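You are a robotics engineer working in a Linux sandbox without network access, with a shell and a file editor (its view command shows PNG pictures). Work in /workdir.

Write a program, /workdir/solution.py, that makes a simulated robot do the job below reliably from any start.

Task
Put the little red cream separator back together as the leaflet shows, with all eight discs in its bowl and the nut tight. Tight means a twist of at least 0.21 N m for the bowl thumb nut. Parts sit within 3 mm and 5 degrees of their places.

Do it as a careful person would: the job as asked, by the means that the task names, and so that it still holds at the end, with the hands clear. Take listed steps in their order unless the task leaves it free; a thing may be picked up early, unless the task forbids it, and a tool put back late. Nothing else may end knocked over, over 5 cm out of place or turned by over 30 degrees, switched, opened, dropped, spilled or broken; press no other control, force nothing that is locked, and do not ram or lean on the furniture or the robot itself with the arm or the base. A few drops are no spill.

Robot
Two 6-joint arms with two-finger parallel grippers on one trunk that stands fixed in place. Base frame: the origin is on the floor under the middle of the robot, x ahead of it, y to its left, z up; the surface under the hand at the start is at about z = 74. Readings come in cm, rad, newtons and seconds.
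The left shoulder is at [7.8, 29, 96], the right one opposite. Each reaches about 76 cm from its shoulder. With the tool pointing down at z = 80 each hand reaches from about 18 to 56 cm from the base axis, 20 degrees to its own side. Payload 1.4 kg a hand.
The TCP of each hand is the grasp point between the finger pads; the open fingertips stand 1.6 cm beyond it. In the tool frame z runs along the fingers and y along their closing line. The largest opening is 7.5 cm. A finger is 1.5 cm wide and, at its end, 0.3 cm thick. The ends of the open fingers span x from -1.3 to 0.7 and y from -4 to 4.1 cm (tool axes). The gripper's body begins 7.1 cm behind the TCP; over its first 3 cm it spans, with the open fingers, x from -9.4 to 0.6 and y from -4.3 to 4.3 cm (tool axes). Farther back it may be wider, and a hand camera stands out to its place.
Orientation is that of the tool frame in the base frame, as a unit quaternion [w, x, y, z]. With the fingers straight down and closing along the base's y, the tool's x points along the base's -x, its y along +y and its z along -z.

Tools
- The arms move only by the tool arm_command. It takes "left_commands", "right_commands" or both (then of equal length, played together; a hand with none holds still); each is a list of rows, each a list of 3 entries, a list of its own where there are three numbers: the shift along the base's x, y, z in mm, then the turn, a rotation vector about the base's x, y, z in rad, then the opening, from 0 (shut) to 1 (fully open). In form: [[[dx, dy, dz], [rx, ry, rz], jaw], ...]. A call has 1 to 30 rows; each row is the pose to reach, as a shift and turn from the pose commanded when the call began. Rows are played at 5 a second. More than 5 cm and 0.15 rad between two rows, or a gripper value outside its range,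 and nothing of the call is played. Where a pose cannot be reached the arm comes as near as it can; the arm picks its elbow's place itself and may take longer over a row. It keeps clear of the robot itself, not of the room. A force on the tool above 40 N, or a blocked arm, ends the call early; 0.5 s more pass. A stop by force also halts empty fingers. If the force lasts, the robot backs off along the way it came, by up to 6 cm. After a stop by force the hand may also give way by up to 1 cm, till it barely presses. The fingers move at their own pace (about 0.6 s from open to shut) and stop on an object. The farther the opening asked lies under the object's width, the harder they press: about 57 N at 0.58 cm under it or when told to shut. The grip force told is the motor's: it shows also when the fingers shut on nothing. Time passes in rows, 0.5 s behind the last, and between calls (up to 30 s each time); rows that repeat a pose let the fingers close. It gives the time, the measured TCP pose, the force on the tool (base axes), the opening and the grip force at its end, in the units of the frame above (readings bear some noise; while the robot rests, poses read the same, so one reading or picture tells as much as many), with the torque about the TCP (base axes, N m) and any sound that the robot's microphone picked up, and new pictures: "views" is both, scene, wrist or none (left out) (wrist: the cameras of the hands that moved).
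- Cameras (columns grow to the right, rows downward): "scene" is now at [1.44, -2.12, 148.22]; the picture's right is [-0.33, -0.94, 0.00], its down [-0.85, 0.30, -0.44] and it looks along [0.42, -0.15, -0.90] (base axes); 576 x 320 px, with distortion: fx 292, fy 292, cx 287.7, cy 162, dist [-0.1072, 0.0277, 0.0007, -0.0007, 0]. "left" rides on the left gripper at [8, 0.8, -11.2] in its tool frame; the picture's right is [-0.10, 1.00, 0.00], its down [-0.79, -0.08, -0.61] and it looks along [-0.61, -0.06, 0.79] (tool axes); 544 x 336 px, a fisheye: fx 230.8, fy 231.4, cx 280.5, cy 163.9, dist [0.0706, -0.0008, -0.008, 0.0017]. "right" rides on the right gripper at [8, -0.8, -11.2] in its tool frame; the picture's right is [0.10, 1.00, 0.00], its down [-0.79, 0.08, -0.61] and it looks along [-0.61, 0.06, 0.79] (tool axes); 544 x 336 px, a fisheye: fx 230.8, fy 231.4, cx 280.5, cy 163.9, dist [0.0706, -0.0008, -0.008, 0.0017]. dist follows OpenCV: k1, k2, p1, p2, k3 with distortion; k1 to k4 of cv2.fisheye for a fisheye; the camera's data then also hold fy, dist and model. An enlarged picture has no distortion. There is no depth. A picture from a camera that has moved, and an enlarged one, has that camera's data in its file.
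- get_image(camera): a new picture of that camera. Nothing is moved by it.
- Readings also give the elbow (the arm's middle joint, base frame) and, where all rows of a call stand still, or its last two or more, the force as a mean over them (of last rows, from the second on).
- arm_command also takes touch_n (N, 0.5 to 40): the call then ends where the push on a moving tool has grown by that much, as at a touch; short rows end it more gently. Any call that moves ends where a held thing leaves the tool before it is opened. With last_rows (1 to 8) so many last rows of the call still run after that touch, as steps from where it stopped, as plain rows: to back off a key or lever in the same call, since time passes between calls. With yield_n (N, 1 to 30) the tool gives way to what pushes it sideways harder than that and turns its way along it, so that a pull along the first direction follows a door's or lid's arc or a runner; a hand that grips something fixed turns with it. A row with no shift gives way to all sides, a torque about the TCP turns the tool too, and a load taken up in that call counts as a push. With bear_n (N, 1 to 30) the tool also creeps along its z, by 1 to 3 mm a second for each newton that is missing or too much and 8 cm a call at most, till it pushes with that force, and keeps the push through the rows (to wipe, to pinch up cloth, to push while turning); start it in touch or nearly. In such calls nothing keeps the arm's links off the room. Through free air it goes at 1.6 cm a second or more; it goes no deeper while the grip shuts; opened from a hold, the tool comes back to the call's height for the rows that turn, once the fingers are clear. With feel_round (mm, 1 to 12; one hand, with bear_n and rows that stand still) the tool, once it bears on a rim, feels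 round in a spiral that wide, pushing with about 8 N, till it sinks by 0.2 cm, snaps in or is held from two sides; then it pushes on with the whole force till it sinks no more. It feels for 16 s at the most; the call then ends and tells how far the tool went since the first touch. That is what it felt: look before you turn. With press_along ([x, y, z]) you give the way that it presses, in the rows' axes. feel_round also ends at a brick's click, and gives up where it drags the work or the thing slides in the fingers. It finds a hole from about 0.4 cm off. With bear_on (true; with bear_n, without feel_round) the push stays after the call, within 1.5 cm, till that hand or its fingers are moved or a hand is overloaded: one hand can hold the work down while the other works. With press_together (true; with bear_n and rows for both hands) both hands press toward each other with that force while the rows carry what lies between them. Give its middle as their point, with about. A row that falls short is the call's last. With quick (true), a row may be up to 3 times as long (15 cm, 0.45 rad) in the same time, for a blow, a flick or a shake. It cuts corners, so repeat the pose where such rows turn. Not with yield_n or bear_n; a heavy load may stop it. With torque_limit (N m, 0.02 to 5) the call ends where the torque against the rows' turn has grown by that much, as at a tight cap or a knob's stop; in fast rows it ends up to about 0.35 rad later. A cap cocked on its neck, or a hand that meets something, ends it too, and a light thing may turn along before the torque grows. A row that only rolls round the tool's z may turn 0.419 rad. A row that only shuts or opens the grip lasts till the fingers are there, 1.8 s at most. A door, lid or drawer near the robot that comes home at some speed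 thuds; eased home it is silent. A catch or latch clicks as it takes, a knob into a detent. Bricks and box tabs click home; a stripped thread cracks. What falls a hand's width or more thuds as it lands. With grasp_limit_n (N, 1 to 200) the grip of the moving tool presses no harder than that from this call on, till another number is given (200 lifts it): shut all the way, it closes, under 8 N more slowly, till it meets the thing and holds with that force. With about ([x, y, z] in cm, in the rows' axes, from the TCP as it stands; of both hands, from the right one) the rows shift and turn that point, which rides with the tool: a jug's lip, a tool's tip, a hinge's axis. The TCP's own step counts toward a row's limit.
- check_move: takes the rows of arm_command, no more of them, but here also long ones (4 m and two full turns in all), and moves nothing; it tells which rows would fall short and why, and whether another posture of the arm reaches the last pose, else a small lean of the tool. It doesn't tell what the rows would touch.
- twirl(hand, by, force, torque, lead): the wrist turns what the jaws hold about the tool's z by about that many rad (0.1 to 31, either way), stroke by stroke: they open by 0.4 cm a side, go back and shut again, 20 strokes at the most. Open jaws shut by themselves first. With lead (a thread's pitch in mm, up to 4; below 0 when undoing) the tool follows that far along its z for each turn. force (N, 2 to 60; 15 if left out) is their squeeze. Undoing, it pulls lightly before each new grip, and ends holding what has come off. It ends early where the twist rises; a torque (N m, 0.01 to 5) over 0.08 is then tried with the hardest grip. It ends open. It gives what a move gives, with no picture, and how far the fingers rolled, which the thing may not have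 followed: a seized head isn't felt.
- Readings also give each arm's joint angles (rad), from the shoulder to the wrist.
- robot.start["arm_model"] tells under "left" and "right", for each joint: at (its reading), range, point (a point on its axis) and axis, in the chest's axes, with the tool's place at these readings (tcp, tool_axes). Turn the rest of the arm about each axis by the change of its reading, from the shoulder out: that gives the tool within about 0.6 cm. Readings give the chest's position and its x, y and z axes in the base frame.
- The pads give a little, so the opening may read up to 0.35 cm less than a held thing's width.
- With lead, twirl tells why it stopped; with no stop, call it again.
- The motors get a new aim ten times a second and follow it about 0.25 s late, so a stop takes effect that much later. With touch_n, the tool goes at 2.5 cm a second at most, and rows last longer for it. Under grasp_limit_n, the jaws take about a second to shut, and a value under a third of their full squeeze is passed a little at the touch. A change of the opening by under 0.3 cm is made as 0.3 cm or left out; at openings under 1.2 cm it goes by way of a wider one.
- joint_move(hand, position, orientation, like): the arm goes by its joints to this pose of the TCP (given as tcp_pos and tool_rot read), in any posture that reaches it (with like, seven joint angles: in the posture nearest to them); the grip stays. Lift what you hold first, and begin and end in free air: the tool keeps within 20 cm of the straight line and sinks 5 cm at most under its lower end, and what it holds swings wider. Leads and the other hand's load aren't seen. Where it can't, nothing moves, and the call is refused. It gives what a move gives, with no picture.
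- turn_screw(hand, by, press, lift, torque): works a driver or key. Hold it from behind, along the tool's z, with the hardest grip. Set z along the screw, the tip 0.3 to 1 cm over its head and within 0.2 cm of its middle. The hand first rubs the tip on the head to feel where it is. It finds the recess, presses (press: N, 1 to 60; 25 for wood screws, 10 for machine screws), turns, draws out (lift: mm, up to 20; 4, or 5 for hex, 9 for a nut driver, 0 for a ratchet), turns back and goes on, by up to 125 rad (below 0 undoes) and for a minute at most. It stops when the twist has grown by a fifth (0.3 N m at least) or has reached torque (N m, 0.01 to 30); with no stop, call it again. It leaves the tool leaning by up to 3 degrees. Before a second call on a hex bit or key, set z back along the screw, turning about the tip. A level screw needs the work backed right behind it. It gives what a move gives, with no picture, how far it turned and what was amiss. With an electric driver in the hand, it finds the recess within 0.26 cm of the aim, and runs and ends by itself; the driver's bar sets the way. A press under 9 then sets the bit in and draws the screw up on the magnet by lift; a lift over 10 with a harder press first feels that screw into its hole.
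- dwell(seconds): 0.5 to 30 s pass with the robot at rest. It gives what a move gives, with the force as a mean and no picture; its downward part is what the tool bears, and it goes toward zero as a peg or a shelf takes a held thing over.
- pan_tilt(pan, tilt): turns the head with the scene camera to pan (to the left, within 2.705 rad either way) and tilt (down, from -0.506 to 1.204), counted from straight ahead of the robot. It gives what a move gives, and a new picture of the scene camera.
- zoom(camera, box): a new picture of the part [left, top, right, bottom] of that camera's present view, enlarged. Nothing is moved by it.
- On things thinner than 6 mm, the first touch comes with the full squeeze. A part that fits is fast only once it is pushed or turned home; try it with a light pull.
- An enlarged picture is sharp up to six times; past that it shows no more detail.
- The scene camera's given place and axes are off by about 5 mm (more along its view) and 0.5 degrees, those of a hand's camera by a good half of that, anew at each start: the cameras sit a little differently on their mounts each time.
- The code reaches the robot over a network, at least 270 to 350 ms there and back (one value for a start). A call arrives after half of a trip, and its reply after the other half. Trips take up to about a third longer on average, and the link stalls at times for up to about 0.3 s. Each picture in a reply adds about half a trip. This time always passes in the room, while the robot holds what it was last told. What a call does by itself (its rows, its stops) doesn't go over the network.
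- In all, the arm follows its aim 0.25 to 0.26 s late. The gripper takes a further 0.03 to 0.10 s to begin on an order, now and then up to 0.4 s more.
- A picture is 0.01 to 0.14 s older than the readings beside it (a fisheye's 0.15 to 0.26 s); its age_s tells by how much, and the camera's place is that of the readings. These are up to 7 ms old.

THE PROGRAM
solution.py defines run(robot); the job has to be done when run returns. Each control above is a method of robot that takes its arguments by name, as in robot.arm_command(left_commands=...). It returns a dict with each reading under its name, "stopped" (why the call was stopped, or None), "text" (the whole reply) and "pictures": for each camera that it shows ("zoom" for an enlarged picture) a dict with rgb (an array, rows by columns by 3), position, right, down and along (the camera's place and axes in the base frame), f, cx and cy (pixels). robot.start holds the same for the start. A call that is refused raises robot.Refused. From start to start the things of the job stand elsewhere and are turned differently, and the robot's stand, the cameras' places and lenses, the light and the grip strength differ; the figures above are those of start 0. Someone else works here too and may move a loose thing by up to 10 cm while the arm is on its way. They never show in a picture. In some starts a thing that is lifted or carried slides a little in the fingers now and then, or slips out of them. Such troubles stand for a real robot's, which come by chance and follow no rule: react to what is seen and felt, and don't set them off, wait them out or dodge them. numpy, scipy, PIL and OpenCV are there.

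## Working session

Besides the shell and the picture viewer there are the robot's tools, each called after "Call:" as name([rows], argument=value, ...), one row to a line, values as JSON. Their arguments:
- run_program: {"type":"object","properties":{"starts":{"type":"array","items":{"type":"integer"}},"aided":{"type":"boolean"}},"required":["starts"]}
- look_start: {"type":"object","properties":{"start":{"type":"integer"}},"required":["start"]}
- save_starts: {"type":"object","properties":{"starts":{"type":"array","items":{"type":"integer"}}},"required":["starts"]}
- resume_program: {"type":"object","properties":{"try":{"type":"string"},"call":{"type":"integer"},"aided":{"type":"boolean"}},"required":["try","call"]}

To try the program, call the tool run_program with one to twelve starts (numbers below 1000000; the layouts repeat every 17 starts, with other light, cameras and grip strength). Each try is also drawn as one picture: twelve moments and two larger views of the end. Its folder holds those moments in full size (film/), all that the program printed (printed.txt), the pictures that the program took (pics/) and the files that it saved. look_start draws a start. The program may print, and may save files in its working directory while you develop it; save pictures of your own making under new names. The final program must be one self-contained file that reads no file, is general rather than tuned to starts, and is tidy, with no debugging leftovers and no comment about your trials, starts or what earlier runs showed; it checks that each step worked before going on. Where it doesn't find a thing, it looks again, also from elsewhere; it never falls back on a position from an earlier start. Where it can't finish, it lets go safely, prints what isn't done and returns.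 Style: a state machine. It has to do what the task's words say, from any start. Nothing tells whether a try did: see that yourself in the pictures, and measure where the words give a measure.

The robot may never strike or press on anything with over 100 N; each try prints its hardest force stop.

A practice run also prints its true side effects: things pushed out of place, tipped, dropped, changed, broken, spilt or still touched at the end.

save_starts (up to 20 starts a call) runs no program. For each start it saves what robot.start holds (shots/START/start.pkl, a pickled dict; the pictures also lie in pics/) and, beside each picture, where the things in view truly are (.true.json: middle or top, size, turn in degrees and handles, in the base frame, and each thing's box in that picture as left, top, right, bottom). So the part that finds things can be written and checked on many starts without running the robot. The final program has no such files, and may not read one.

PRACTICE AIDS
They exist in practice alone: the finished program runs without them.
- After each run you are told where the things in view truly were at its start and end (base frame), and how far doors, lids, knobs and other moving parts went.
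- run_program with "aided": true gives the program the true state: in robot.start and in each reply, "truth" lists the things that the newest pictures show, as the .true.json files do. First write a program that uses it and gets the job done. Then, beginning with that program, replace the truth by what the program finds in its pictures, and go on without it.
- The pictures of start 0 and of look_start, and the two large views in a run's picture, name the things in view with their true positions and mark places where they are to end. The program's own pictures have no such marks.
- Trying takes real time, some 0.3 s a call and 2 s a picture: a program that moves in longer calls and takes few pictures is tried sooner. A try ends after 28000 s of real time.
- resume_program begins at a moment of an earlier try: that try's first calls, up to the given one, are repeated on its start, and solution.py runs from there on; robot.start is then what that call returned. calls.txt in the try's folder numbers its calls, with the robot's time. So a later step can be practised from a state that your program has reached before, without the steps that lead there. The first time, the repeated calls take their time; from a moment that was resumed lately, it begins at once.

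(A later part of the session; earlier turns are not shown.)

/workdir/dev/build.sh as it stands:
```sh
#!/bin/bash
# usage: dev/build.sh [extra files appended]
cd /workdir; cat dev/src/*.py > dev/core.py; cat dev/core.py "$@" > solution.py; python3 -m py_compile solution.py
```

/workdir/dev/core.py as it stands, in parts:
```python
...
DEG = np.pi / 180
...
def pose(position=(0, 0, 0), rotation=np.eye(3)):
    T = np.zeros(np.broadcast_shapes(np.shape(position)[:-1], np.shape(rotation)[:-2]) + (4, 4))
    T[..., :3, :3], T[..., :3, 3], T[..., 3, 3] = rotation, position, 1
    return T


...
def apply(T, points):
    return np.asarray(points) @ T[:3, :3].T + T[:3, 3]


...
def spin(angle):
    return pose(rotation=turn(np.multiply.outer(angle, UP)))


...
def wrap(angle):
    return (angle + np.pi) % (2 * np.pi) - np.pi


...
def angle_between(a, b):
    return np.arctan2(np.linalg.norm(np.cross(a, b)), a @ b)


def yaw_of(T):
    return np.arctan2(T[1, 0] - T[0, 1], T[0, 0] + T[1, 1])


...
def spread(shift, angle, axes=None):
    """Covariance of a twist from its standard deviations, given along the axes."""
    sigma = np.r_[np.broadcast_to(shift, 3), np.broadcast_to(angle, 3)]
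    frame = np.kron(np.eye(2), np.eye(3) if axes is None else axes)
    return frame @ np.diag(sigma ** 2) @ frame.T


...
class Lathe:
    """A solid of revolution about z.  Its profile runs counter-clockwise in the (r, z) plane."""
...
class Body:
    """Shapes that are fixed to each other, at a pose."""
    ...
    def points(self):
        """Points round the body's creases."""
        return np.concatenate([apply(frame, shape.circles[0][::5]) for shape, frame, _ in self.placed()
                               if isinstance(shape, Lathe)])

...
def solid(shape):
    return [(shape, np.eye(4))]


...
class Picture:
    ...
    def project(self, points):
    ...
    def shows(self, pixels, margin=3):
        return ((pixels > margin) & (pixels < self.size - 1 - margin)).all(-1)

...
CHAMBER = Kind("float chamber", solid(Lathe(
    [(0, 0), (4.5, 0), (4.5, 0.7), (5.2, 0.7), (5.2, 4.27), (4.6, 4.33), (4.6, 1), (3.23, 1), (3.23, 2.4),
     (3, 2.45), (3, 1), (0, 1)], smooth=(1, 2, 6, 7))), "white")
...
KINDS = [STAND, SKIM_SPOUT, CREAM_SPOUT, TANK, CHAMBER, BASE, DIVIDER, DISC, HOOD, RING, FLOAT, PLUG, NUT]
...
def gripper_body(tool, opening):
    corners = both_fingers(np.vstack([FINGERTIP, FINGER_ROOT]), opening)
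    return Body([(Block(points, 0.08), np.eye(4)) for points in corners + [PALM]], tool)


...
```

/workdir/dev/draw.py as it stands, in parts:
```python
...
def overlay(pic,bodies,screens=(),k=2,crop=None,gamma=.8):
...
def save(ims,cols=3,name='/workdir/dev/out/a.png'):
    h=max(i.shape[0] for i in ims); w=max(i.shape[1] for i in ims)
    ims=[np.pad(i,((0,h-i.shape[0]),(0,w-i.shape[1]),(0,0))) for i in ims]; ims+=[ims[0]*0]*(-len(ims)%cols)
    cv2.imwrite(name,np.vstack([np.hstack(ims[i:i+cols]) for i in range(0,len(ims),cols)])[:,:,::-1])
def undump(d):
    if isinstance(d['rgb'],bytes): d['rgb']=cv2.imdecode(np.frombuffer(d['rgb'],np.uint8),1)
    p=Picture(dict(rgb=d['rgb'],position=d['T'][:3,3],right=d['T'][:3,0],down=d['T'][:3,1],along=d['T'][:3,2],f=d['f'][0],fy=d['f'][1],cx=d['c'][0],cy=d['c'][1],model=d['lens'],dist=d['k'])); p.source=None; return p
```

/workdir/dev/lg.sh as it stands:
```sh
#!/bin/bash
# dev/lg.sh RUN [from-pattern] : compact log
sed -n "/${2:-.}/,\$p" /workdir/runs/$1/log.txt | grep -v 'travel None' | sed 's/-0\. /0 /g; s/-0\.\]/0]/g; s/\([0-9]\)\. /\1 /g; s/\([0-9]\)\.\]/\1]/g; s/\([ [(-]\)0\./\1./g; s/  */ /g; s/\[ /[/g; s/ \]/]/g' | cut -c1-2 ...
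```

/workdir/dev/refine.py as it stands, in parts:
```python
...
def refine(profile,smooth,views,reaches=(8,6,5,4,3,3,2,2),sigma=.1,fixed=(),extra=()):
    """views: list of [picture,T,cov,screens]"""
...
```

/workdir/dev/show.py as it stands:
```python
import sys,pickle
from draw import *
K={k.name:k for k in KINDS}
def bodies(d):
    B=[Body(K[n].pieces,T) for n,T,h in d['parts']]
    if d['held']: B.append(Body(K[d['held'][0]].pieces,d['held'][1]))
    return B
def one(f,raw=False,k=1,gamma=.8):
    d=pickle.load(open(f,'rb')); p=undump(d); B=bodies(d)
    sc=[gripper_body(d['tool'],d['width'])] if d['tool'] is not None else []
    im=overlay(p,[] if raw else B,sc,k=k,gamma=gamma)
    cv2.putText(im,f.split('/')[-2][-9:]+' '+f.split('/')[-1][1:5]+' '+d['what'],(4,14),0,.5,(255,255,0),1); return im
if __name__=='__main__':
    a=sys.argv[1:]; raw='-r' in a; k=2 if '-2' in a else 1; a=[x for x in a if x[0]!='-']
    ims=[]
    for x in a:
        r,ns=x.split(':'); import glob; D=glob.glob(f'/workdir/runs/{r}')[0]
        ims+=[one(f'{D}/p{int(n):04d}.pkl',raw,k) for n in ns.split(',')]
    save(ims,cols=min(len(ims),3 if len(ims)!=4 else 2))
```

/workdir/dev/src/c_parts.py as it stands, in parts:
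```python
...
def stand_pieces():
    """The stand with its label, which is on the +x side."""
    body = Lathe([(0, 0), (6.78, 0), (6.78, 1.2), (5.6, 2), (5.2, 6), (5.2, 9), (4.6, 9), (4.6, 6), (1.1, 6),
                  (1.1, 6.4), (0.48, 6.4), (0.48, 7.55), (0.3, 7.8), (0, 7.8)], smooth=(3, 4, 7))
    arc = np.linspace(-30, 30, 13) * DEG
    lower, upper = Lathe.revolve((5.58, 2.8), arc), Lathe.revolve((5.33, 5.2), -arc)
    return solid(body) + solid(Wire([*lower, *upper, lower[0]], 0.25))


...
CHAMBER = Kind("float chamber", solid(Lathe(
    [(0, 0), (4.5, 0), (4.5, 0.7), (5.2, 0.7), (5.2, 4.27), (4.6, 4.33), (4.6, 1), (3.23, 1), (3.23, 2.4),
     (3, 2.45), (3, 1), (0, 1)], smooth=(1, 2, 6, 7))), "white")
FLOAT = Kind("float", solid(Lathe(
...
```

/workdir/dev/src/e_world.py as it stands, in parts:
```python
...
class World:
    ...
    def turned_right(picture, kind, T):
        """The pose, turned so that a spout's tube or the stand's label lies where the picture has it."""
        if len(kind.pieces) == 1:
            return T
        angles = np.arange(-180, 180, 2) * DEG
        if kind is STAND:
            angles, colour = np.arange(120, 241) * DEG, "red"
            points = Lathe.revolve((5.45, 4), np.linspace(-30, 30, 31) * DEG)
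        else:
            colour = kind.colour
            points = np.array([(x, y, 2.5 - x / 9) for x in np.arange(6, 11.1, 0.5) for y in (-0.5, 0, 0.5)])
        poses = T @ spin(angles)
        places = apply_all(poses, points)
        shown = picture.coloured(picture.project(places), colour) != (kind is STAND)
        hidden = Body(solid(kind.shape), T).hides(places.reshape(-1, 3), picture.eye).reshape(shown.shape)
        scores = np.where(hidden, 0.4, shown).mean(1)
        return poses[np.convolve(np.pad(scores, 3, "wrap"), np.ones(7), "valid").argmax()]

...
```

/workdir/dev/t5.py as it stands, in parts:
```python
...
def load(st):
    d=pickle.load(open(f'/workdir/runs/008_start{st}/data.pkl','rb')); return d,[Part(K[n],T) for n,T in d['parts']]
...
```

```bash
cd /workdir; python3 - <<'E'
import pickle,re
out=pickle.load(open('runs/021_start0/out.pkl','rb'))
for tag,p,r in out:
    if tag[0]=='both': print(*tag[1:],r['text'].replace('would fall short','').replace('(1 is at the shoulder)','').replace('\n','|')[:170])
E
```

```text
left 70 -100 right hand : row 3, 4, 5, 13, 14, 15, 16, 17, 18 (row 3: joint 4 at its end ; short by 17.3 cm and 0.14 rad; another posture of the arm reaches the last pose)
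left 70 -50 right hand : row 3, 4, 5, 6, 7, 8 (row 3: joint 4 at its end ; short by 13.4 cm and 0.262 rad; another posture of the arm reaches the last pose)
left 70 0 right hand : row 3, 4, 5, 6, 7, 8, 9 (row 3: joint 4 at its end ; short by 11.4 cm and 0.401 rad; another posture of the arm reaches the last pose)
left 70 50 right hand : row 3, 4, 5, 6, 7, 8, 9, 10, 11, 12, 13, 14, 15, 16, 17, 18 (row 3: joint 4 at its end ; short by 9.4 cm and 0.471 rad; another posture of the arm reaches th
left 70 100 right hand : row 3, 4, 5, 9, 10, 11, 12, 13, 14, 15, 16, 17, 18 (row 3: joint 4 at its end ; short by 6.5 cm and 0.436 rad; another posture of the arm reaches the last po
left 80 -100 right hand : row 3, 4, 5 (row 3: joint 4 at its end ; short by 17.3 cm and 0.14 rad; another posture of the arm reaches the last pose)
left 80 -50 right hand : row 3, 4, 5, 6, 7, 8 (row 3: joint 4 at its end ; short by 13.4 cm and 0.262 rad; another posture of the arm reaches the last pose)
left 80 0 right hand : row 3, 4, 5, 6, 7, 8, 9 (row 3: joint 4 at its end ; short by 11.4 cm and 0.401 rad; another posture of the arm reaches the last pose)
left 80 50 right hand : row 3, 4, 5, 6, 7, 8 (row 3: joint 4 at its end ; short by 9.4 cm and 0.471 rad; another posture of the arm reaches the last pose)
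left 80 100 right hand : row 3, 4, 5 (row 3: joint 4 at its end ; short by 6.5 cm and 0.436 rad; another posture of the arm reaches the last pose)
left 90 -100 right hand : row 3, 4, 5 (row 3: joint 4 at its end ; short by 17.2 cm and 0.14 rad; another posture of the arm reaches the last pose)
left 90 -50 right hand : row 3, 4, 5, 6, 7, 8 (row 3: joint 4 at its end ; short by 12.4 cm and 0.244 rad; another posture of the arm reaches the last pose)
left 90 0 right hand : row 3, 4, 5, 6, 7, 8, 9 (row 3: joint 4 at its end ; short by 11.6 cm and 0.401 rad; another posture of the arm reaches the last pose)
left 90 50 right hand : row 3, 4, 5, 6, 7, 8 (row 3: joint 4 at its end ; short by 9.6 cm and 0.489 rad; another posture of the arm reaches the last pose)
left 90 100 right hand : row 3, 4, 5 (row 3: joint 4 at its end ; short by 6.5 cm and 0.436 rad; another posture of the arm reaches the last pose)
right 70 -100 left hand : row 3, 4, 5, 6, 7, 8, 9, 10, 11, 12, 13, 14, 15, 16, 17, 18 (row 3: joint 4 at its end ; short by 18.8 cm and 1.065 rad; no clear posture reaches the last pos
right 70 -50 left hand : row 3, 4, 5, 6, 7, 8, 9, 10, 11, 12, 13, 14, 15, 16, 17, 18 (row 3: joint 4 at its end ; short by 20.6 cm and 0.855 rad; no clear posture reaches the last pos
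right 70 0 left hand : row 3, 4, 5, 6, 7, 8, 9, 10, 11, 12, 13, 14, 15, 16, 17, 18 (row 3: joint 4 at its end ; short by 22.1 cm and 0.593 rad; no clear posture reaches the last pos
right 70 50 left hand : row 3, 4, 5, 6, 7, 8, 9, 10, 11, 12, 13, 14, 15, 16, 17, 18 (row 3: joint 4 at its end ; short by 23.4 cm and 0.314 rad; no clear posture reaches the last pos
right 70 100 left hand : row 3, 4, 5, 6, 7, 8, 9, 10, 11, 12, 13, 14, 15, 16, 17, 18 (row 3: joint 4 at its end ; short by 24.6 cm and 0.175 rad; no clear posture reaches the last pos
right 80 -100 left hand : row 3, 4, 5, 6, 7, 8, 9, 10, 11, 12, 13, 14, 15, 16, 17, 18 (row 3: joint 4 at its end ; short by 18.8 cm and 1.065 rad; no clear posture reaches the last pos
right 80 -50 left hand : row 3, 4, 5, 6, 7, 8, 9, 10, 11, 12, 13, 14, 15, 16, 17, 18 (row 3: joint 4 at its end ; short by 20.9 cm and 0.855 rad; no clear posture reaches the last pos
right 80 0 left hand : row 3, 4, 5, 6, 7, 8, 9, 10, 11, 12, 13, 14, 15, 16, 17, 18 (row 3: joint 4 at its end ; short by 22.0 cm and 0.593 rad; no clear posture reaches the last pos
right 80 50 left hand : row 3, 4, 5, 6, 7, 8, 9, 10, 11, 12, 13, 14, 15, 16, 17, 18 (row 3: joint 4 at its end ; short by 23.2 cm and 0.314 rad; no clear posture reaches the last pos
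right 80 100 left hand : row 3, 4, 5, 6, 7, 8, 9, 10, 11, 12, 13, 14, 15, 16, 17, 18 (row 3: joint 4 at its end ; short by 24.5 cm and 0.175 rad; no clear posture reaches the last pos
right 90 -100 left hand : row 3, 4, 5, 6, 7, 8, 9, 10, 11, 12, 13, 14, 15, 16, 17, 18 (row 3: joint 4 at its end ; short by 18.8 cm and 1.065 rad; no clear posture reaches the last pos
right 90 -50 left hand : row 3, 4, 5, 6, 7, 8, 9, 10, 11, 12, 13, 14, 15, 16, 17, 18 (row 3: joint 4 at its end ; short by 20.7 cm and 0.855 rad; no clear posture reaches the last pos
right 90 0 left hand : row 3, 4, 5, 6, 7, 8, 9, 10, 11, 12, 13, 14, 15, 16, 17, 18 (row 3: joint 4 at its end ; short by 22.1 cm and 0.593 rad; no clear posture reaches the last pos
right 90 50 left hand : row 3, 4, 5, 6, 7, 8, 9, 10, 11, 12, 13, 14, 15, 16, 17, 18 (row 3: joint 4 at its end ; short by 23.3 cm and 0.314 rad; no clear posture reaches the last pos
right 90 100 left hand : row 3, 4, 5, 6, 7, 8, 9, 10, 11, 12, 13, 14, 15, 16, 17, 18 (row 3: joint 4 at its end ; short by 24.6 cm and 0.175 rad; no clear posture reaches the last pos
```

```bash
cd /workdir
dev/lg.sh 020_start4 'step 10' | cut -c1-200 | awk 'NR<48' ; echo ...; dev/lg.sh 020_start4 'step 13' | cut -c1-200 | head -32
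```

```text
== step 10 dividing disc left cost 2.2 tilt 30 at [47.4 12.21 76.1]
 [256 529s] approach fit(.79/147 [-.01 .04 .01] [0 .2 0]) T[-.2 -.71 0] t0 y-90.0
 [258 533s] descend [.09 -.02 -.05] [0 0 -.2] F[0 0 1] g0
 [258 533s] at grip [.09 -.02 -.05] [0 0 -.2]
 [259 535s] closed 4.51 F[0 0 -1] g13
 [260 537s] lifted 4.51 F[1 0 -3] g12
 [262 543s] measure fit(.74/258 [.02 -.01 .01] [.1 -.1 0]) fit(.72/162 [0 0 0] [0 .1 0]) fit(.60/112 [-.02 .03 .03] [0 .1 0]) fit(.62/133 [.05 -.03 -.06] [1.4 1.4 0]) T[-.23 -.72 -.13] t2 y-108.0
 [264 547s] measure fit(.72/262 [.03 .03 .01] [.1 0 0]) fit(.79/126 [.01 .01 0] [-.1 0 0]) fit(.57/123 [0 .02 .01] [-.1 .1 0]) fit(.59/133 [0 0 0] [0 .1 0]) T[-.24 -.7 -.06] t0 y-107.0
 [265 549s] aim [-.03 -.1 -.04] [-.3 -.1 0] [0 -.06 .05] [-.3 -.1 0]
 [266 552s] descend 2.70 [-.05 .11 2.91] [-.2 -.2 0] F[-1 1 1] g12
 [267 553s] descend .90 [.56 -.53 2.64] [-2.4 -2.4 0] F[3 -2 5] g12
 [270 557s] verify fit(.46/131 [-.01 .02 .9] [-.2 0 0]) [0 .01 .87] [-.2 0 0] T[-.31 -.61 -.09] t0 y-112.0 z[87.3, 89.5]
== step 11 bowl hood left cost 2.4 tilt 35 at [50.91 31.1 74.9]
 [272 565s] approach fit(.69/219 [.08 .07 -.09] [-.2 -.1 0]) T[-.14 -.81 .01] t0 y-15.0
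 [275 570s] descend [.1 .12 -.1] [0 .2 -.1] F[2 0 1] g0
 [277 572s] at grip [-.14 -.09 -.25] [0 .2 -.1]
 [278 575s] closed 5.70 F[3 -1 0] g23
 [279 577s] lifted 5.70 F[0 1 -3] g23
 [281 582s] measure fit(.77/226 [.02 -.01 .06] [.1 0 0]) fit(.77/120 [0 0 -.01] [-.1 0 0]) fit(.54/132 [-.02 .03 .06] [.2 .1 0]) fit(.78/182 [0 -.01 -.06] [-.1 -.2 0]) T[-.3 -.66 -.06] t1 y-56.0
 [283 586s] measure fit(.70/253 [-.03 -.02 -.01] [.1 0 0]) fit(.80/110 [-.01 0 -.01] [0 -.1 0]) fit(.00/0 [0 0 0] [0 0 0]) fit(.71/182 [0 0 0] [0 0 0]) T[-.35 -.63 -.07] t0 y-56.0
 [283 586s] aim [-.06 -.03 -.06] [-.1 .2 0] [-.06 -.03 -.06] [-.1 .2 0]
 [284 589s] descend 1.60 [-.02 .08 1.93] [-.3 -.3 0] F[0 -2 0] g23
 [285 591s] descend -.50 [.06 -.02 .27] [-.8 -.7 0] F[0 0 1] g23
 [288 596s] verify fit(.78/182 [.04 -.06 .07] [-.5 -.5 0]) [.05 -.07 .09] [-.4 -.5 0] T[-.24 -.66 -.1] t1 y-56.0 z[84.1, 90.2]
== step 12 thumb nut left cost 5.5 tilt 35 at [47.16 23.35 74.9]
 [290 602s] approach fit(.80/77 [-.05 .02 .03] [0 0 0])
 [294 609s] descend [.27 -.02 .58] [-.1 -.6 0] F[0 1 1] g0
 [296 611s] at grip [-.03 .03 -.14] [.1 .3 .3]
 [297 613s] closed 2.82 F[-1 1 1] g21
 [298 615s] lifted 2.82 F[0 0 -2] g22
 [300 620s] measure fit(.77/191 [-.02 -.01 .01] [.2 .1 0]) fit(.69/123 [0 0 0] [0 0 0]) fit(.70/192 [.02 -.02 -.02] [-.1 -.1 0]) fit(.67/57 [-.03 .03 -.29] [1.2 1.3 0])
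 [302 624s] measure fit(.70/231 [0 .02 .04] [.1 0 0]) fit(.88/77 [0 .01 .01] [0 .1 0]) fit(.70/185 [.01 -.01 .03] [.3 .3 0]) fit(.70/57 [0 -.01 -.01] [-.2 -.2 0])
 [306 630s] aim [.05 -.06 .55] [-.5 -.4 0] [-.08 .02 -.28] [.5 .5 0]
 [307 632s] descend .20 [.07 -.04 .92] [-.4 -.4 0] F[0 0 1] g22
 [310 636s] verify fit(.61/77 [.05 -.05 .37] [2.3 1.2 0]) [.04 -.02 1.07] [2.2 1.1 0]
-> tighten
 [311 642s] stroke right 16 20.00
 [313 649s] verify fit(.60/89 [.14 -.09 -.19] [1.9 .5 0]) [.16 -.08 .88] [4.1 1.6 0]
 [316 657s] closed 2.82 F[1 1 1] g11
 [318 665s] twist None 15 .00 -.01 .05 [.27 -.38 .12] [-.2 -.4 0] F[0 -1 0] g12
 [321 672s] verify fit(.63/80 [-.15 .03 .1] [-2.9 -1.3 0]) [.04 -.08 .97] [1.3 .4 0]
 [324 679s] closed 3.01 F[-1 -1 1] g11
 [326 688s] twist None 15 .09 .01 .05 [-.06 .12 -.41] [-.1 .1 .2] F[-4 -4 0] g10
 [329 696s] verify fit(.59/87 [-.01 -.01 -.05] [1.1 0 0]) [0 0 .92] [1 0 0]
 [334 705s] closed 3.01 F[2 1 1] g12
 [336 714s] twist None 15 .07 .01 .01 [-.06 -.15 .24] [.4 -.3 -.2] F[-2 -2 -1] g12
 [339 722s] verify fit(.57/87 [.02 -.03 0] [1 .1 0]) [.02 -.02 .92] [.9 .1 0]
...
== step 13 skim milk spout right cost 5.7 tilt 20 at [33.86 -24.49 74.9]
 [453 1041s] approach fit(.76/527 [-.13 -.08 0] [-.1 .1 -.3]) T[-.35 -3.59 0] t0 y-90.0
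 [455 1045s] descend [-.07 -.04 .06] [.1 -.3 -.1] F[-4 -1 1] g0
 [455 1045s] at grip [-.07 -.04 .06] [.1 -.3 -.1]
 [456 1046s] closed .61 F[-1 0 0] g38
 [457 1048s] lifted .61 F[-1 -1 -2] g38
 [460 1057s] measure fit(.64/324 [.1 -.04 -.02] [.3 .1 -.1]) fit(.00/0 [0 0 0] [0 0 0]) fit(.65/434 [.04 -.08 0] [.2 -.7 1.2]) T[-1.79 2.11 -.09] t0 y120.0
 [462 1062s] measure fit(.61/255 [.05 -.04 .04] [.1 .3 .1]) fit(.52/74 [-.02 .03 -.09] [0 .2 0]) fit(.69/346 [-.01 -.01 -.02] [.3 -.1 .2]) T[-1.72 2.14 -.02] t0 y118.0
 [466 1067s] aim [.1 .02 -.33] [-.3 .3 .2] [.18 .15 .41] [.2 -.4 -.1]
 [467 1069s] descend -.40 [.05 .01 .18] [.1 -.3 .1] F[1 0 0] g38
 [468 1070s] descend -.50 [.04 .01 .04] [.1 -.4 0] F[2 0 1] g38
 [471 1075s] verify fit(.80/433 [.07 0 .03] [.2 .3 0]) [.05 .01 .03] [.2 .3 0] T[-1.78 2.11 -.03] t0 y118.0 z[83.2, 88.4]
== step 14 cream spout right cost .6 tilt 20 at [45.87 -24.41 74.9]
 [473 1082s] approach fit(.81/543 [0 -.06 -.03] [0 0 0]) T[-.37 -3.68 0] t0 y-90.0
 [475 1086s] descend [0 -.05 .04] [.1 -.1 .1] F[0 1 1] g0
 [475 1086s] at grip [0 -.05 .04] [.1 -.1 .1]
 [476 1088s] closed .58 F[0 0 0] g33
 [477 1090s] lifted .58 F[-3 0 -2] g34
 [479 1095s] measure fit(.74/368 [.02 -.05 .02] [-.1 -.1 .1]) fit(.69/442 [.11 -.04 -.02] [.9 -.3 1.9]) T[-1.84 -3.21 -.12] t1 y-121.0
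 [481 1099s] measure fit(.69/196 [.04 -.02 0] [-.1 -.1 -.1]) fit(.70/426 [.01 0 -.02] [.2 .2 .2]) T[-2 -3.19 -.06] t0 y-123.0
 [483 1102s] aim [.13 -.02 -.13] [-.3 -.2 -.2] [.05 -.01 .07] [0 -.2 .3]
 [484 1103s] descend -.40 [.08 .06 -.03] [0 -.1 -.2] F[2 1 3] g32
 [485 1104s] descend -.50 [.08 .05 -.02] [0 -.1 -.2] F[3 2 4] g33
 [488 1109s] verify fit(.77/537 [.09 .02 -.02] [0 -.1 -.2]) [.06 .02 -.01] [0 0 -.4] T[-1.99 -3.09 -.03] t0 y-123.0 z[87.7, 91.9]
== step 15 float chamber right cost .3 tilt 20 at [32.23 -47.04 74.9]
 [490 1116s] approach fit(.54/459 [.03 -.02 -.23] [.5 .2 0]) T[-.46 -.51 -.05] t0 y-5.0
 [492 1120s] descend [.14 -.05 -.01] [.3 0 0] F[1 1 1] g0
 [494 1122s] at grip [-.18 .13 -.19] [-.1 .3 -.1]
 [495 1124s] closed .51 F[1 0 0] g34
 [496 1126s] lifted .51 F[-1 0 -1] g34
 [498 1131s] measure fit(.70/205 [.01 .06 .04] [0 -.2 .4]) fit(.46/378 [-.14 -.05 -.01] [-.2 -1 -.2]) T[-.38 -.61 0] t1 y50.0
 [500 1134s] measure fit(.71/139 [.01 .03 .03] [.1 -.2 .3]) fit(.48/378 [-.01 0 0] [-.1 0 0]) T[-.33 -.58 .02] t1 y50.0
```

```bash
cd /workdir/dev; cat > t13.py <<'E'
from draw import *
import pickle,glob,json
for run in ('020_start0','020_start4','020_start9','020_start13'):
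    i=int(run.split('start')[1]); tr=[t for t in json.load(open(f'../shots/{i}/pics/000_scene.true.json'))['things'] if 'stand' in t['name']][0]
    out=[]
    for f in sorted(glob.glob(f'../runs/{run}/p0*.pkl'))[::6]:
        d=pickle.load(open(f,'rb')); T=[T for n,T,h in d['parts'] if n=='stand'][0]
        out.append('%s:%.1f'%(f[-7:-4],wrap(yaw_of(T)-(tr['yaw']+270)*DEG)/DEG))
    print(run,tr['centre'],tr['yaw'],*out)
E
python3 t13.py; python3 show.py -2 018_start9:38
```

```text
020_start0 [41.0, -10.0, 79.4] -90.0 013:2.8 042:2.8 069:2.8 103:2.8 146:2.8 206:2.8
020_start4 [46.0, -10.0, 79.4] -90.0 013:-2.1 042:-1.9 082:-1.9 112:-1.9 137:-1.9 167:-2.0 199:-2.0 226:-1.9 262:-1.9 288:-1.9 321:-1.9 369:-1.9 424:-1.9 462:-1.9 490:-1.9 524:-1.9
020_start9 [41.0, -20.0, 79.4] -90.0 013:2.6 042:2.3 071:2.3 098:2.3 126:2.3
020_start13 [45.4, -5.1, 79.4] -90.0 013:-3.1 039:-2.9 063:-2.9 095:-2.9 122:-2.8 147:-2.8 174:-2.8 201:-2.7 225:-2.7 259:-2.8 308:-2.8 366:-2.8 407:-2.8 431:-2.8 456:-2.8 478:-2.8
```

View /workdir/dev/out/a.png

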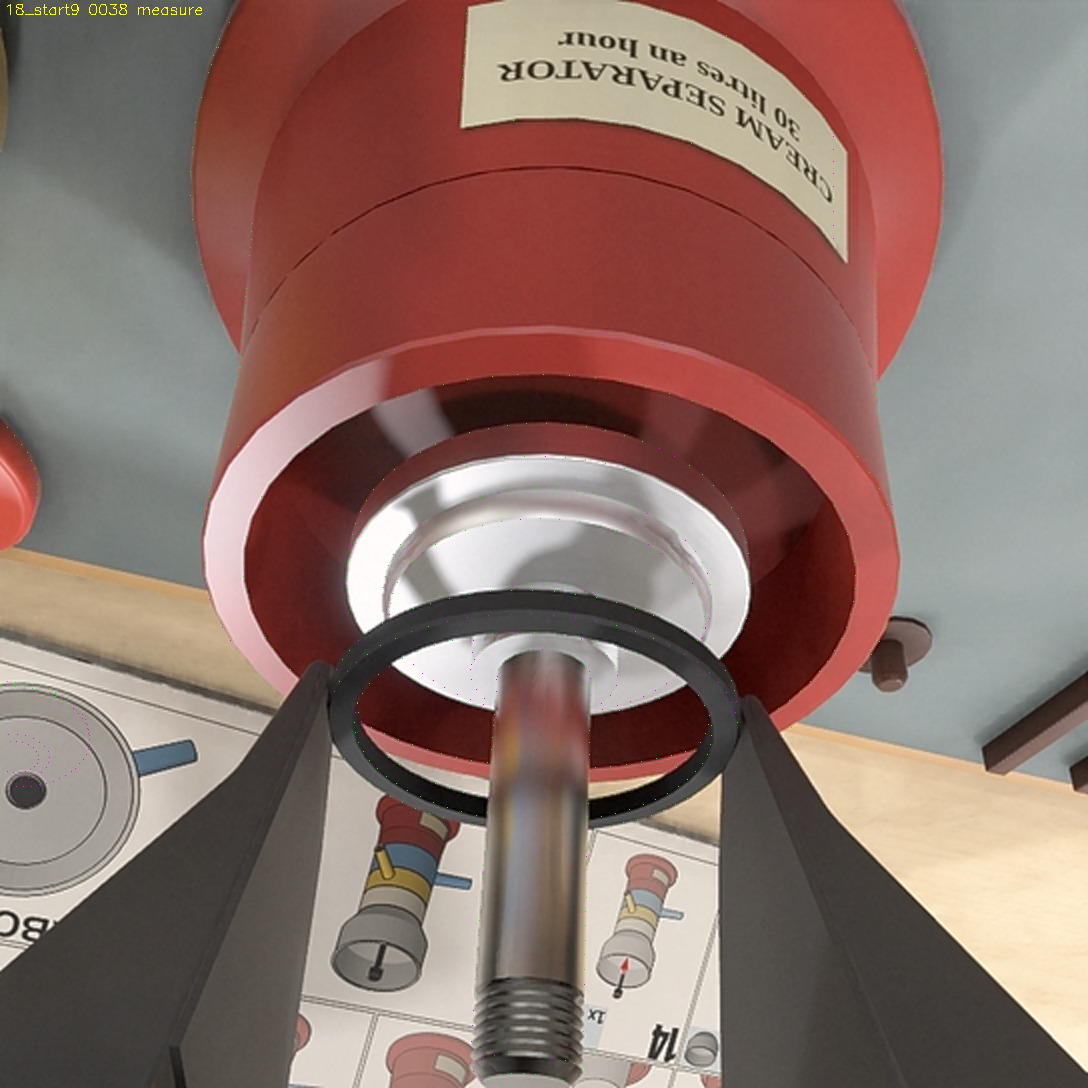

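```bash
cd /workdir/dev; cat > t14.py <<'E'
from draw import *
import pickle,glob
ims=[]
for f in ['018_start9/p0038','020_start9/p0042','020_start13/p0039','020_start4/p0042','020_start0/p0042']:
    d=pickle.load(open(f'../runs/{f}.pkl','rb')); p=undump(d); T=[T for n,T,h in d['parts'] if n=='stand'][0]
    T=pose(T[:3,3],T[:3,:3])@spin(np.pi-yaw_of(T))
    a=np.arange(-50,50.01,.1)*DEG; z=np.arange(6.2,1.8,-.02); A,Z=np.meshgrid(a,z); r=np.interp(Z,[2,6],[5.6,5.2])+.06
    P=apply(T,np.stack([r*np.cos(A),r*np.sin(A),Z],-1).reshape(-1,3)); u=p.project(P).reshape(*A.shape,2).astype(np.float32)
    im=cv2.remap(p.rgb,u,None,cv2.INTER_LINEAR); m=(im[...,1].astype(float)>.6*im[...,0])&(im[...,1]>60)
    rows=m[(z<5)&(z>3.2)].mean(0)>.3; cols=m[:,np.abs(a)<25*DEG].mean(1)>.5
    print(f,(a[rows][[0,-1]]/DEG).round(1) if rows.any() else '',z[cols][[0,-1]].round(2) if cols.any() else '')
    ims.append(im)
save(ims,cols=1)
E
python3 t14.py
```

```text
018_start9/p0038 [-32.1  32.3] [5.24 2.82]
020_start9/p0042 [-32.2  32.2] [5.22 2.82]
020_start13/p0039 [-32.8  44.8] [5.3  2.82]
020_start4/p0042 [-31.8  49.6] [5.26 2.8 ]
020_start0/p0042 [-31.7  34.6] [5.26 2.78]
```

```bash
cd /workdir/dev; sed -i 's/arc = np.linspace(-30, 30, 13) \* DEG/arc = np.linspace(-32.2, 32.2, 13) * DEG/; s/Lathe.revolve((5.58, 2.8), arc), Lathe.revolve((5.33, 5.2), -arc)/Lathe.revolve((5.58, 2.81), arc), Lathe.revolve((5.34, 5.22), -arc)/' src/c_parts.py; sed -i 's/points = Lathe.revolve((5.45, 4), np.linspace(-30, 30, 31) \* DEG)/points = Lathe.revolve((5.45, 4), np.linspace(-32, 32, 33) * DEG)/' src/e_world.py; ./build.sh; python3 show.py 020_start4:490,498,500; cat refine.py | head -50
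```

```text
import sys,pickle; sys.path.insert(0,'dev')
from draw import *
np.set_printoptions(precision=2,suppress=True,linewidth=170)
def refine(profile,smooth,views,reaches=(8,6,5,4,3,3,2,2),sigma=.1,fixed=(),extra=()):
    """views: list of [picture,T,cov,screens]"""
    V=np.array(profile,float); V0=V.copy(); n=len(V); tw=[np.zeros(6) for _ in views]
    for L in reaches:
        sh=Lathe(V,smooth); H=np.eye(2*n)/sigma**2; b=-(V-V0).ravel()/sigma**2; back=[]; sup=np.zeros(n); tot=np.zeros(n)+1e-6; S=[]
        for i in range(n):
            if V0[i,0]==0: H[2*i,2*i]+=1e8
        for i,c in fixed: H[2*i+c,2*i+c]+=1e8
        for (pic,T,cov,scr),t in zip(views,tw):
            piv=apply(T,sh.middle); Tn=motion(t,piv)@T; P,Tg=visible_outline(pic,[Body(solid(sh),Tn)],list(scr)+[Body([e],Tn) for e in extra])
            if len(P)<20: back.append(None); continue
            u,nn=pic.trace(P,Tg); off,w=pic.edges(u,nn,L); agree=w*np.exp(-.5*(off/.9)**2); S.append(agree.mean()); w=w/(1+(off/max(.8,L/2.5))**2)**2/(1+len(P)/100)
            Jp=np.einsum('ni,nij->nj',nn,pixel_rates(pic,P,piv+t[:3])); Q=apply(inverse(Tn),P); rz=np.c_[np.hypot(Q[:,0],Q[:,1]),Q[:,2]]
            s=np.clip(((rz[:,None]-sh.start)*sh.along).sum(2),0,sh.length); d=np.linalg.norm(rz[:,None]-sh.start-s[...,None]*sh.along,axis=2); i0=d.argmin(1); k=np.arange(len(P)); f=s[k,i0]/sh.length[i0]; i1=(i0+1)%n
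            gr=(Jp[:,:3]*(unit(Q*[1,1,0])@Tn[:3,:3].T)).sum(1); gz=Jp[:,:3]@Tn[:3,2]; J=np.zeros((len(P),2*n))
            J[k,2*i0]+=gr*(1-f);J[k,2*i0+1]+=gz*(1-f);J[k,2*i1]+=gr*f;J[k,2*i1+1]+=gz*f
            vi=np.where(f<.01,i0,np.where(f>.99,i1,-1)); np.add.at(sup,vi[vi>=0],agree[vi>=0]); np.add.at(tot,vi[vi>=0],1)
            pr=np.linalg.inv(cov); A=np.linalg.inv((Jp.T*w)@Jp+pr); B=(Jp.T*w)@J; c=Jp.T@(w*off)-pr@t
            H+=(J.T*w)@J-B.T@A@B; b+=J.T@(w*off)-B.T@A@c; back.append((A,B,c))
        dv=np.linalg.solve(H,b); V=V+dv.reshape(-1,2); V[V0[:,0]==0,0]=0
        for j,x in enumerate(back):
            if x: tw[j]=tw[j]+x[0]@(x[2]-x[1]@dv)
    print(' '.join(f'({r:.2f},{z:.2f}|{s/t:.1f}/{t:.0f})' for (r,z),s,t in zip(V,sup,tot))); print('  support',np.array(S))
    return V,[motion(t,apply(v[1],sh.middle))@v[1] for v,t in zip(views,tw)]
```

View /workdir/dev/out/a.png

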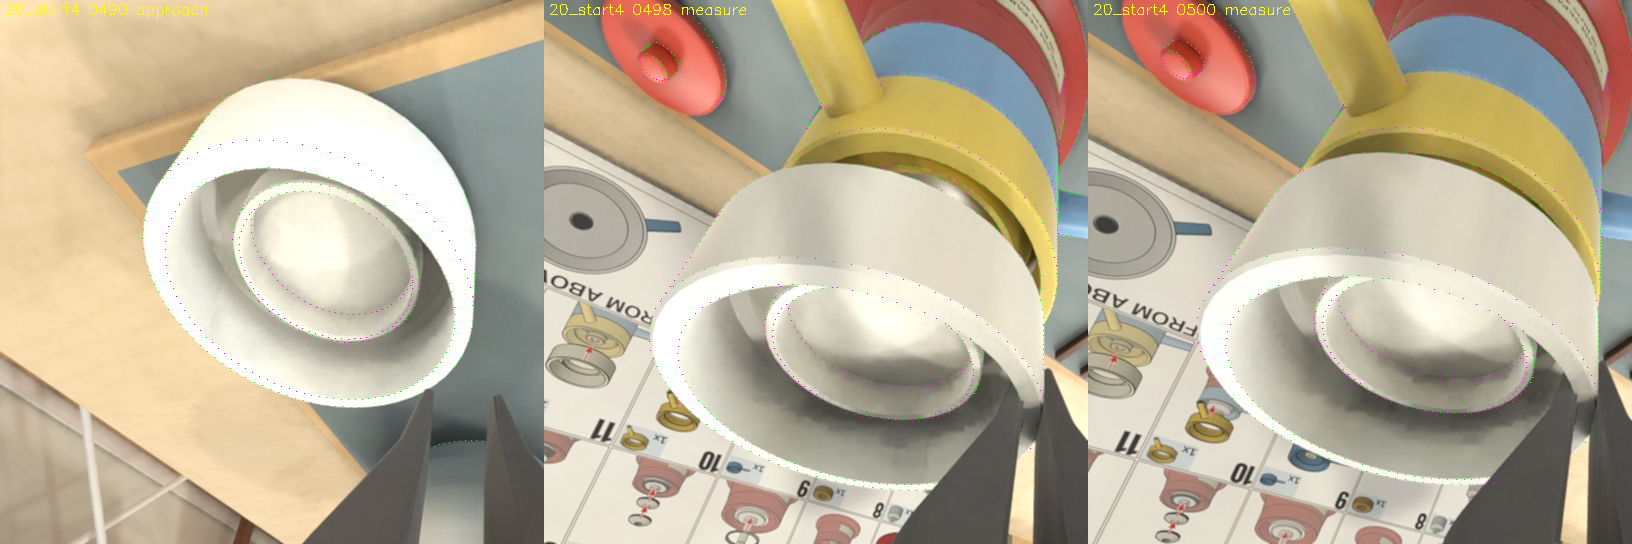

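```bash
cd /workdir/dev; cat > t15.py <<'E'
from refine import *
import glob
K={k.name:k for k in KINDS}
def views(kind,runs,every=1,held_only=False):
    V=[]
    for run in runs:
        for f in sorted(glob.glob(f'../runs/{run}/p0*.pkl')):
            d=pickle.load(open(f,'rb'))
            if d['tool'] is None: continue
            parts=[(n,T) for n,T,h in d['parts']]+([d['held']] if d['held'] else [])
            c=[T for n,T in parts if n==kind.name]
            if not c or (held_only and not(d['held'] and d['held'][0]==kind.name)): continue
            p=undump(d); b=Body(kind.pieces,c[0]); u=p.project(b.points())
            if p.shows(u).mean()<.7 or (b.middle-p.eye)@p.T[:3,2]<3 or np.linalg.norm(b.middle-p.eye)>24: continue
            scr=[Body(K[n].pieces,T) for n,T in parts if n!=kind.name]+[gripper_body(d['tool'],d['width'])]
            V.append([p,c[0],spread(.2,1.5*DEG),scr,f[8:]])
    return V[::every]
if __name__=='__main__':
    V=views(CHAMBER,['020_start4','020_start13']); print([v[4] for v in V])
    V=[v for i,v in enumerate(V) if i%3==0 or '490' in v[4]]
    prof=[(0, 0), (4.5, 0), (4.5, 0.7), (5.2, 0.7), (5.2, 4.3), (4.6, 4.3), (4.6, 1), (3.23, 1), (3.23, 2.4),(3, 2.4), (3, 1), (0, 1)]
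    P,Ts=refine(prof,(1,2,6,7),[v[:4] for v in V],fixed=[(3,1),(3,0),(1,0),(1,1),(2,0),(2,1)])
    ims=[overlay(v[0],[Body(solid(Lathe(P,(1,2,6,7))),T)],v[3],k=2,crop=(apply(T,[0,0,2]),800),gamma=2) for v,T in list(zip(V,Ts))[:2]]
    save(ims,2)
E
python3 t15.py
```

```text
['020_start4/p0490.pkl', '020_start4/p0498.pkl', '020_start4/p0500.pkl', '020_start4/p0509.pkl', '020_start4/p0513.pkl', '020_start4/p0520.pkl', '020_start4/p0524.pkl', '020_start4/p0527.pkl', '020_start4/p0533.pkl', '020_start4/p0538.pkl', '020_start4/p0543.pkl', '020_start4/p0546.pkl', '020_start13/p0433.pkl', '020_start13/p0439.pkl', '020_start13/p0441.pkl', '020_start13/p0444.pkl', '020_start13/p0451.pkl', '020_start13/p0456.pkl', '020_start13/p0460.pkl', '020_start13/p0464.pkl', '020_start13/p0468.pkl', '020_start13/p0472.pkl', '020_start13/p0475.pkl', '020_start13/p0478.pkl']
(0.00,0.00|0.0/0) (4.50,0.00|0.0/0) (4.50,0.70|0.0/0) (5.20,0.70|0.9/289) (5.20,4.24|0.6/646) (4.57,4.30|0.7/648) (4.60,1.00|0.0/0) (3.28,1.00|0.0/0) (3.20,2.31|0.9/432) (3.00,2.45|0.4/488) (2.95,0.90|0.4/280) (0.00,1.00|0.0/0)
  support [0.67 0.63 0.64 0.59 0.76 0.71 0.7  0.71]
```

View /workdir/dev/out/a.png

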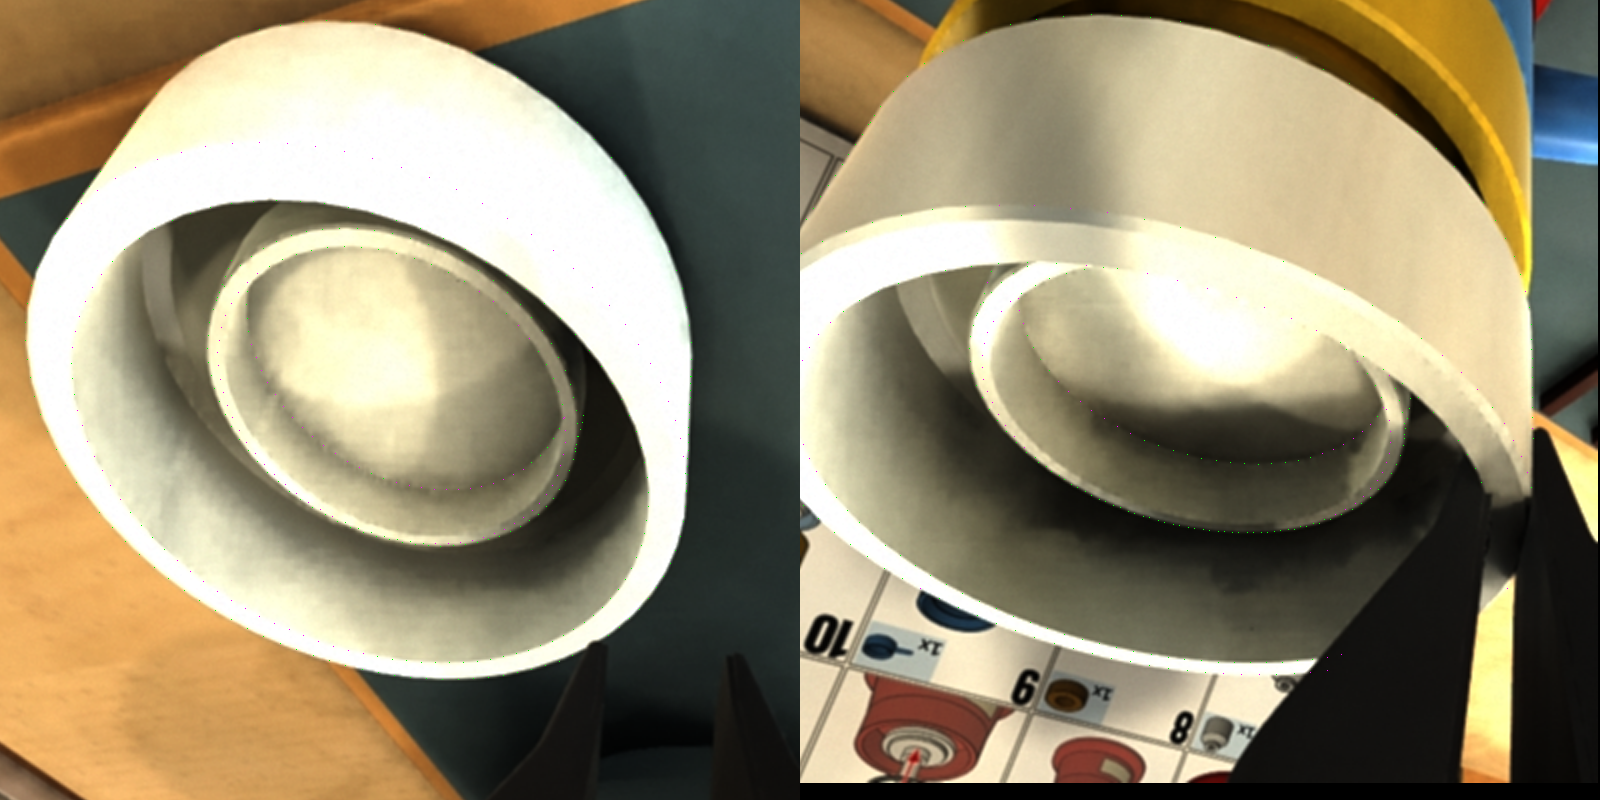

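```bash
cd /workdir/dev; python3 - <<'E'
import re
s=open('src/c_parts.py').read()
s=s.replace("""    [(0, 0), (4.5, 0), (4.5, 0.7), (5.2, 0.7), (5.2, 4.27), (4.6, 4.33), (4.6, 1), (3.23, 1), (3.23, 2.4),
     (3, 2.45), (3, 1), (0, 1)], smooth=(1, 2, 6, 7))), "white")""","""    [(0, 0), (4.5, 0), (4.5, 0.7), (5.2, 0.7), (5.2, 4.24), (4.57, 4.3), (4.57, 0.9), (3.2, 0.9), (3.2, 2.31),
     (2.97, 2.45), (2.95, 0.9), (0, 0.9)], smooth=(1, 2, 6, 7))), "white")""")
open('src/c_parts.py','w').write(s)
E
./build.sh; cat > t16.py <<'E'
from draw import *
import pickle,glob
K={k.name:k for k in KINDS}
ims=[]
for name in('plug','tank'):
  n=0
  for f in sorted(glob.glob('../runs/020_*/p0*.pkl')):
    d=pickle.load(open(f,'rb'))
    if d['tool'] is None: continue
    T=[T for m,T,h in d['parts'] if m==name][0]; b=Body(K[name].pieces,T); eye=d['T'][:3,3]
    if np.linalg.norm(b.middle-eye)>34 or angle_between(b.middle-eye,d['T'][:3,2])>1.2: continue
    p=undump(d)
    if p.shows(p.project(b.points())).mean()<.6: continue
    n+=1; print(name,f[8:],np.linalg.norm(b.middle-eye).round(0),T[:3,3].round(1))
    if n in(1,4,8): ims.append(overlay(p,[b],[],k=2,crop=(b.middle,500)))
save(ims,3)
E
python3 t16.py | head -30
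```

```text
plug 020_start4/p0473.pkl 20.0 [ 56.2 -31.7  75.4]
```

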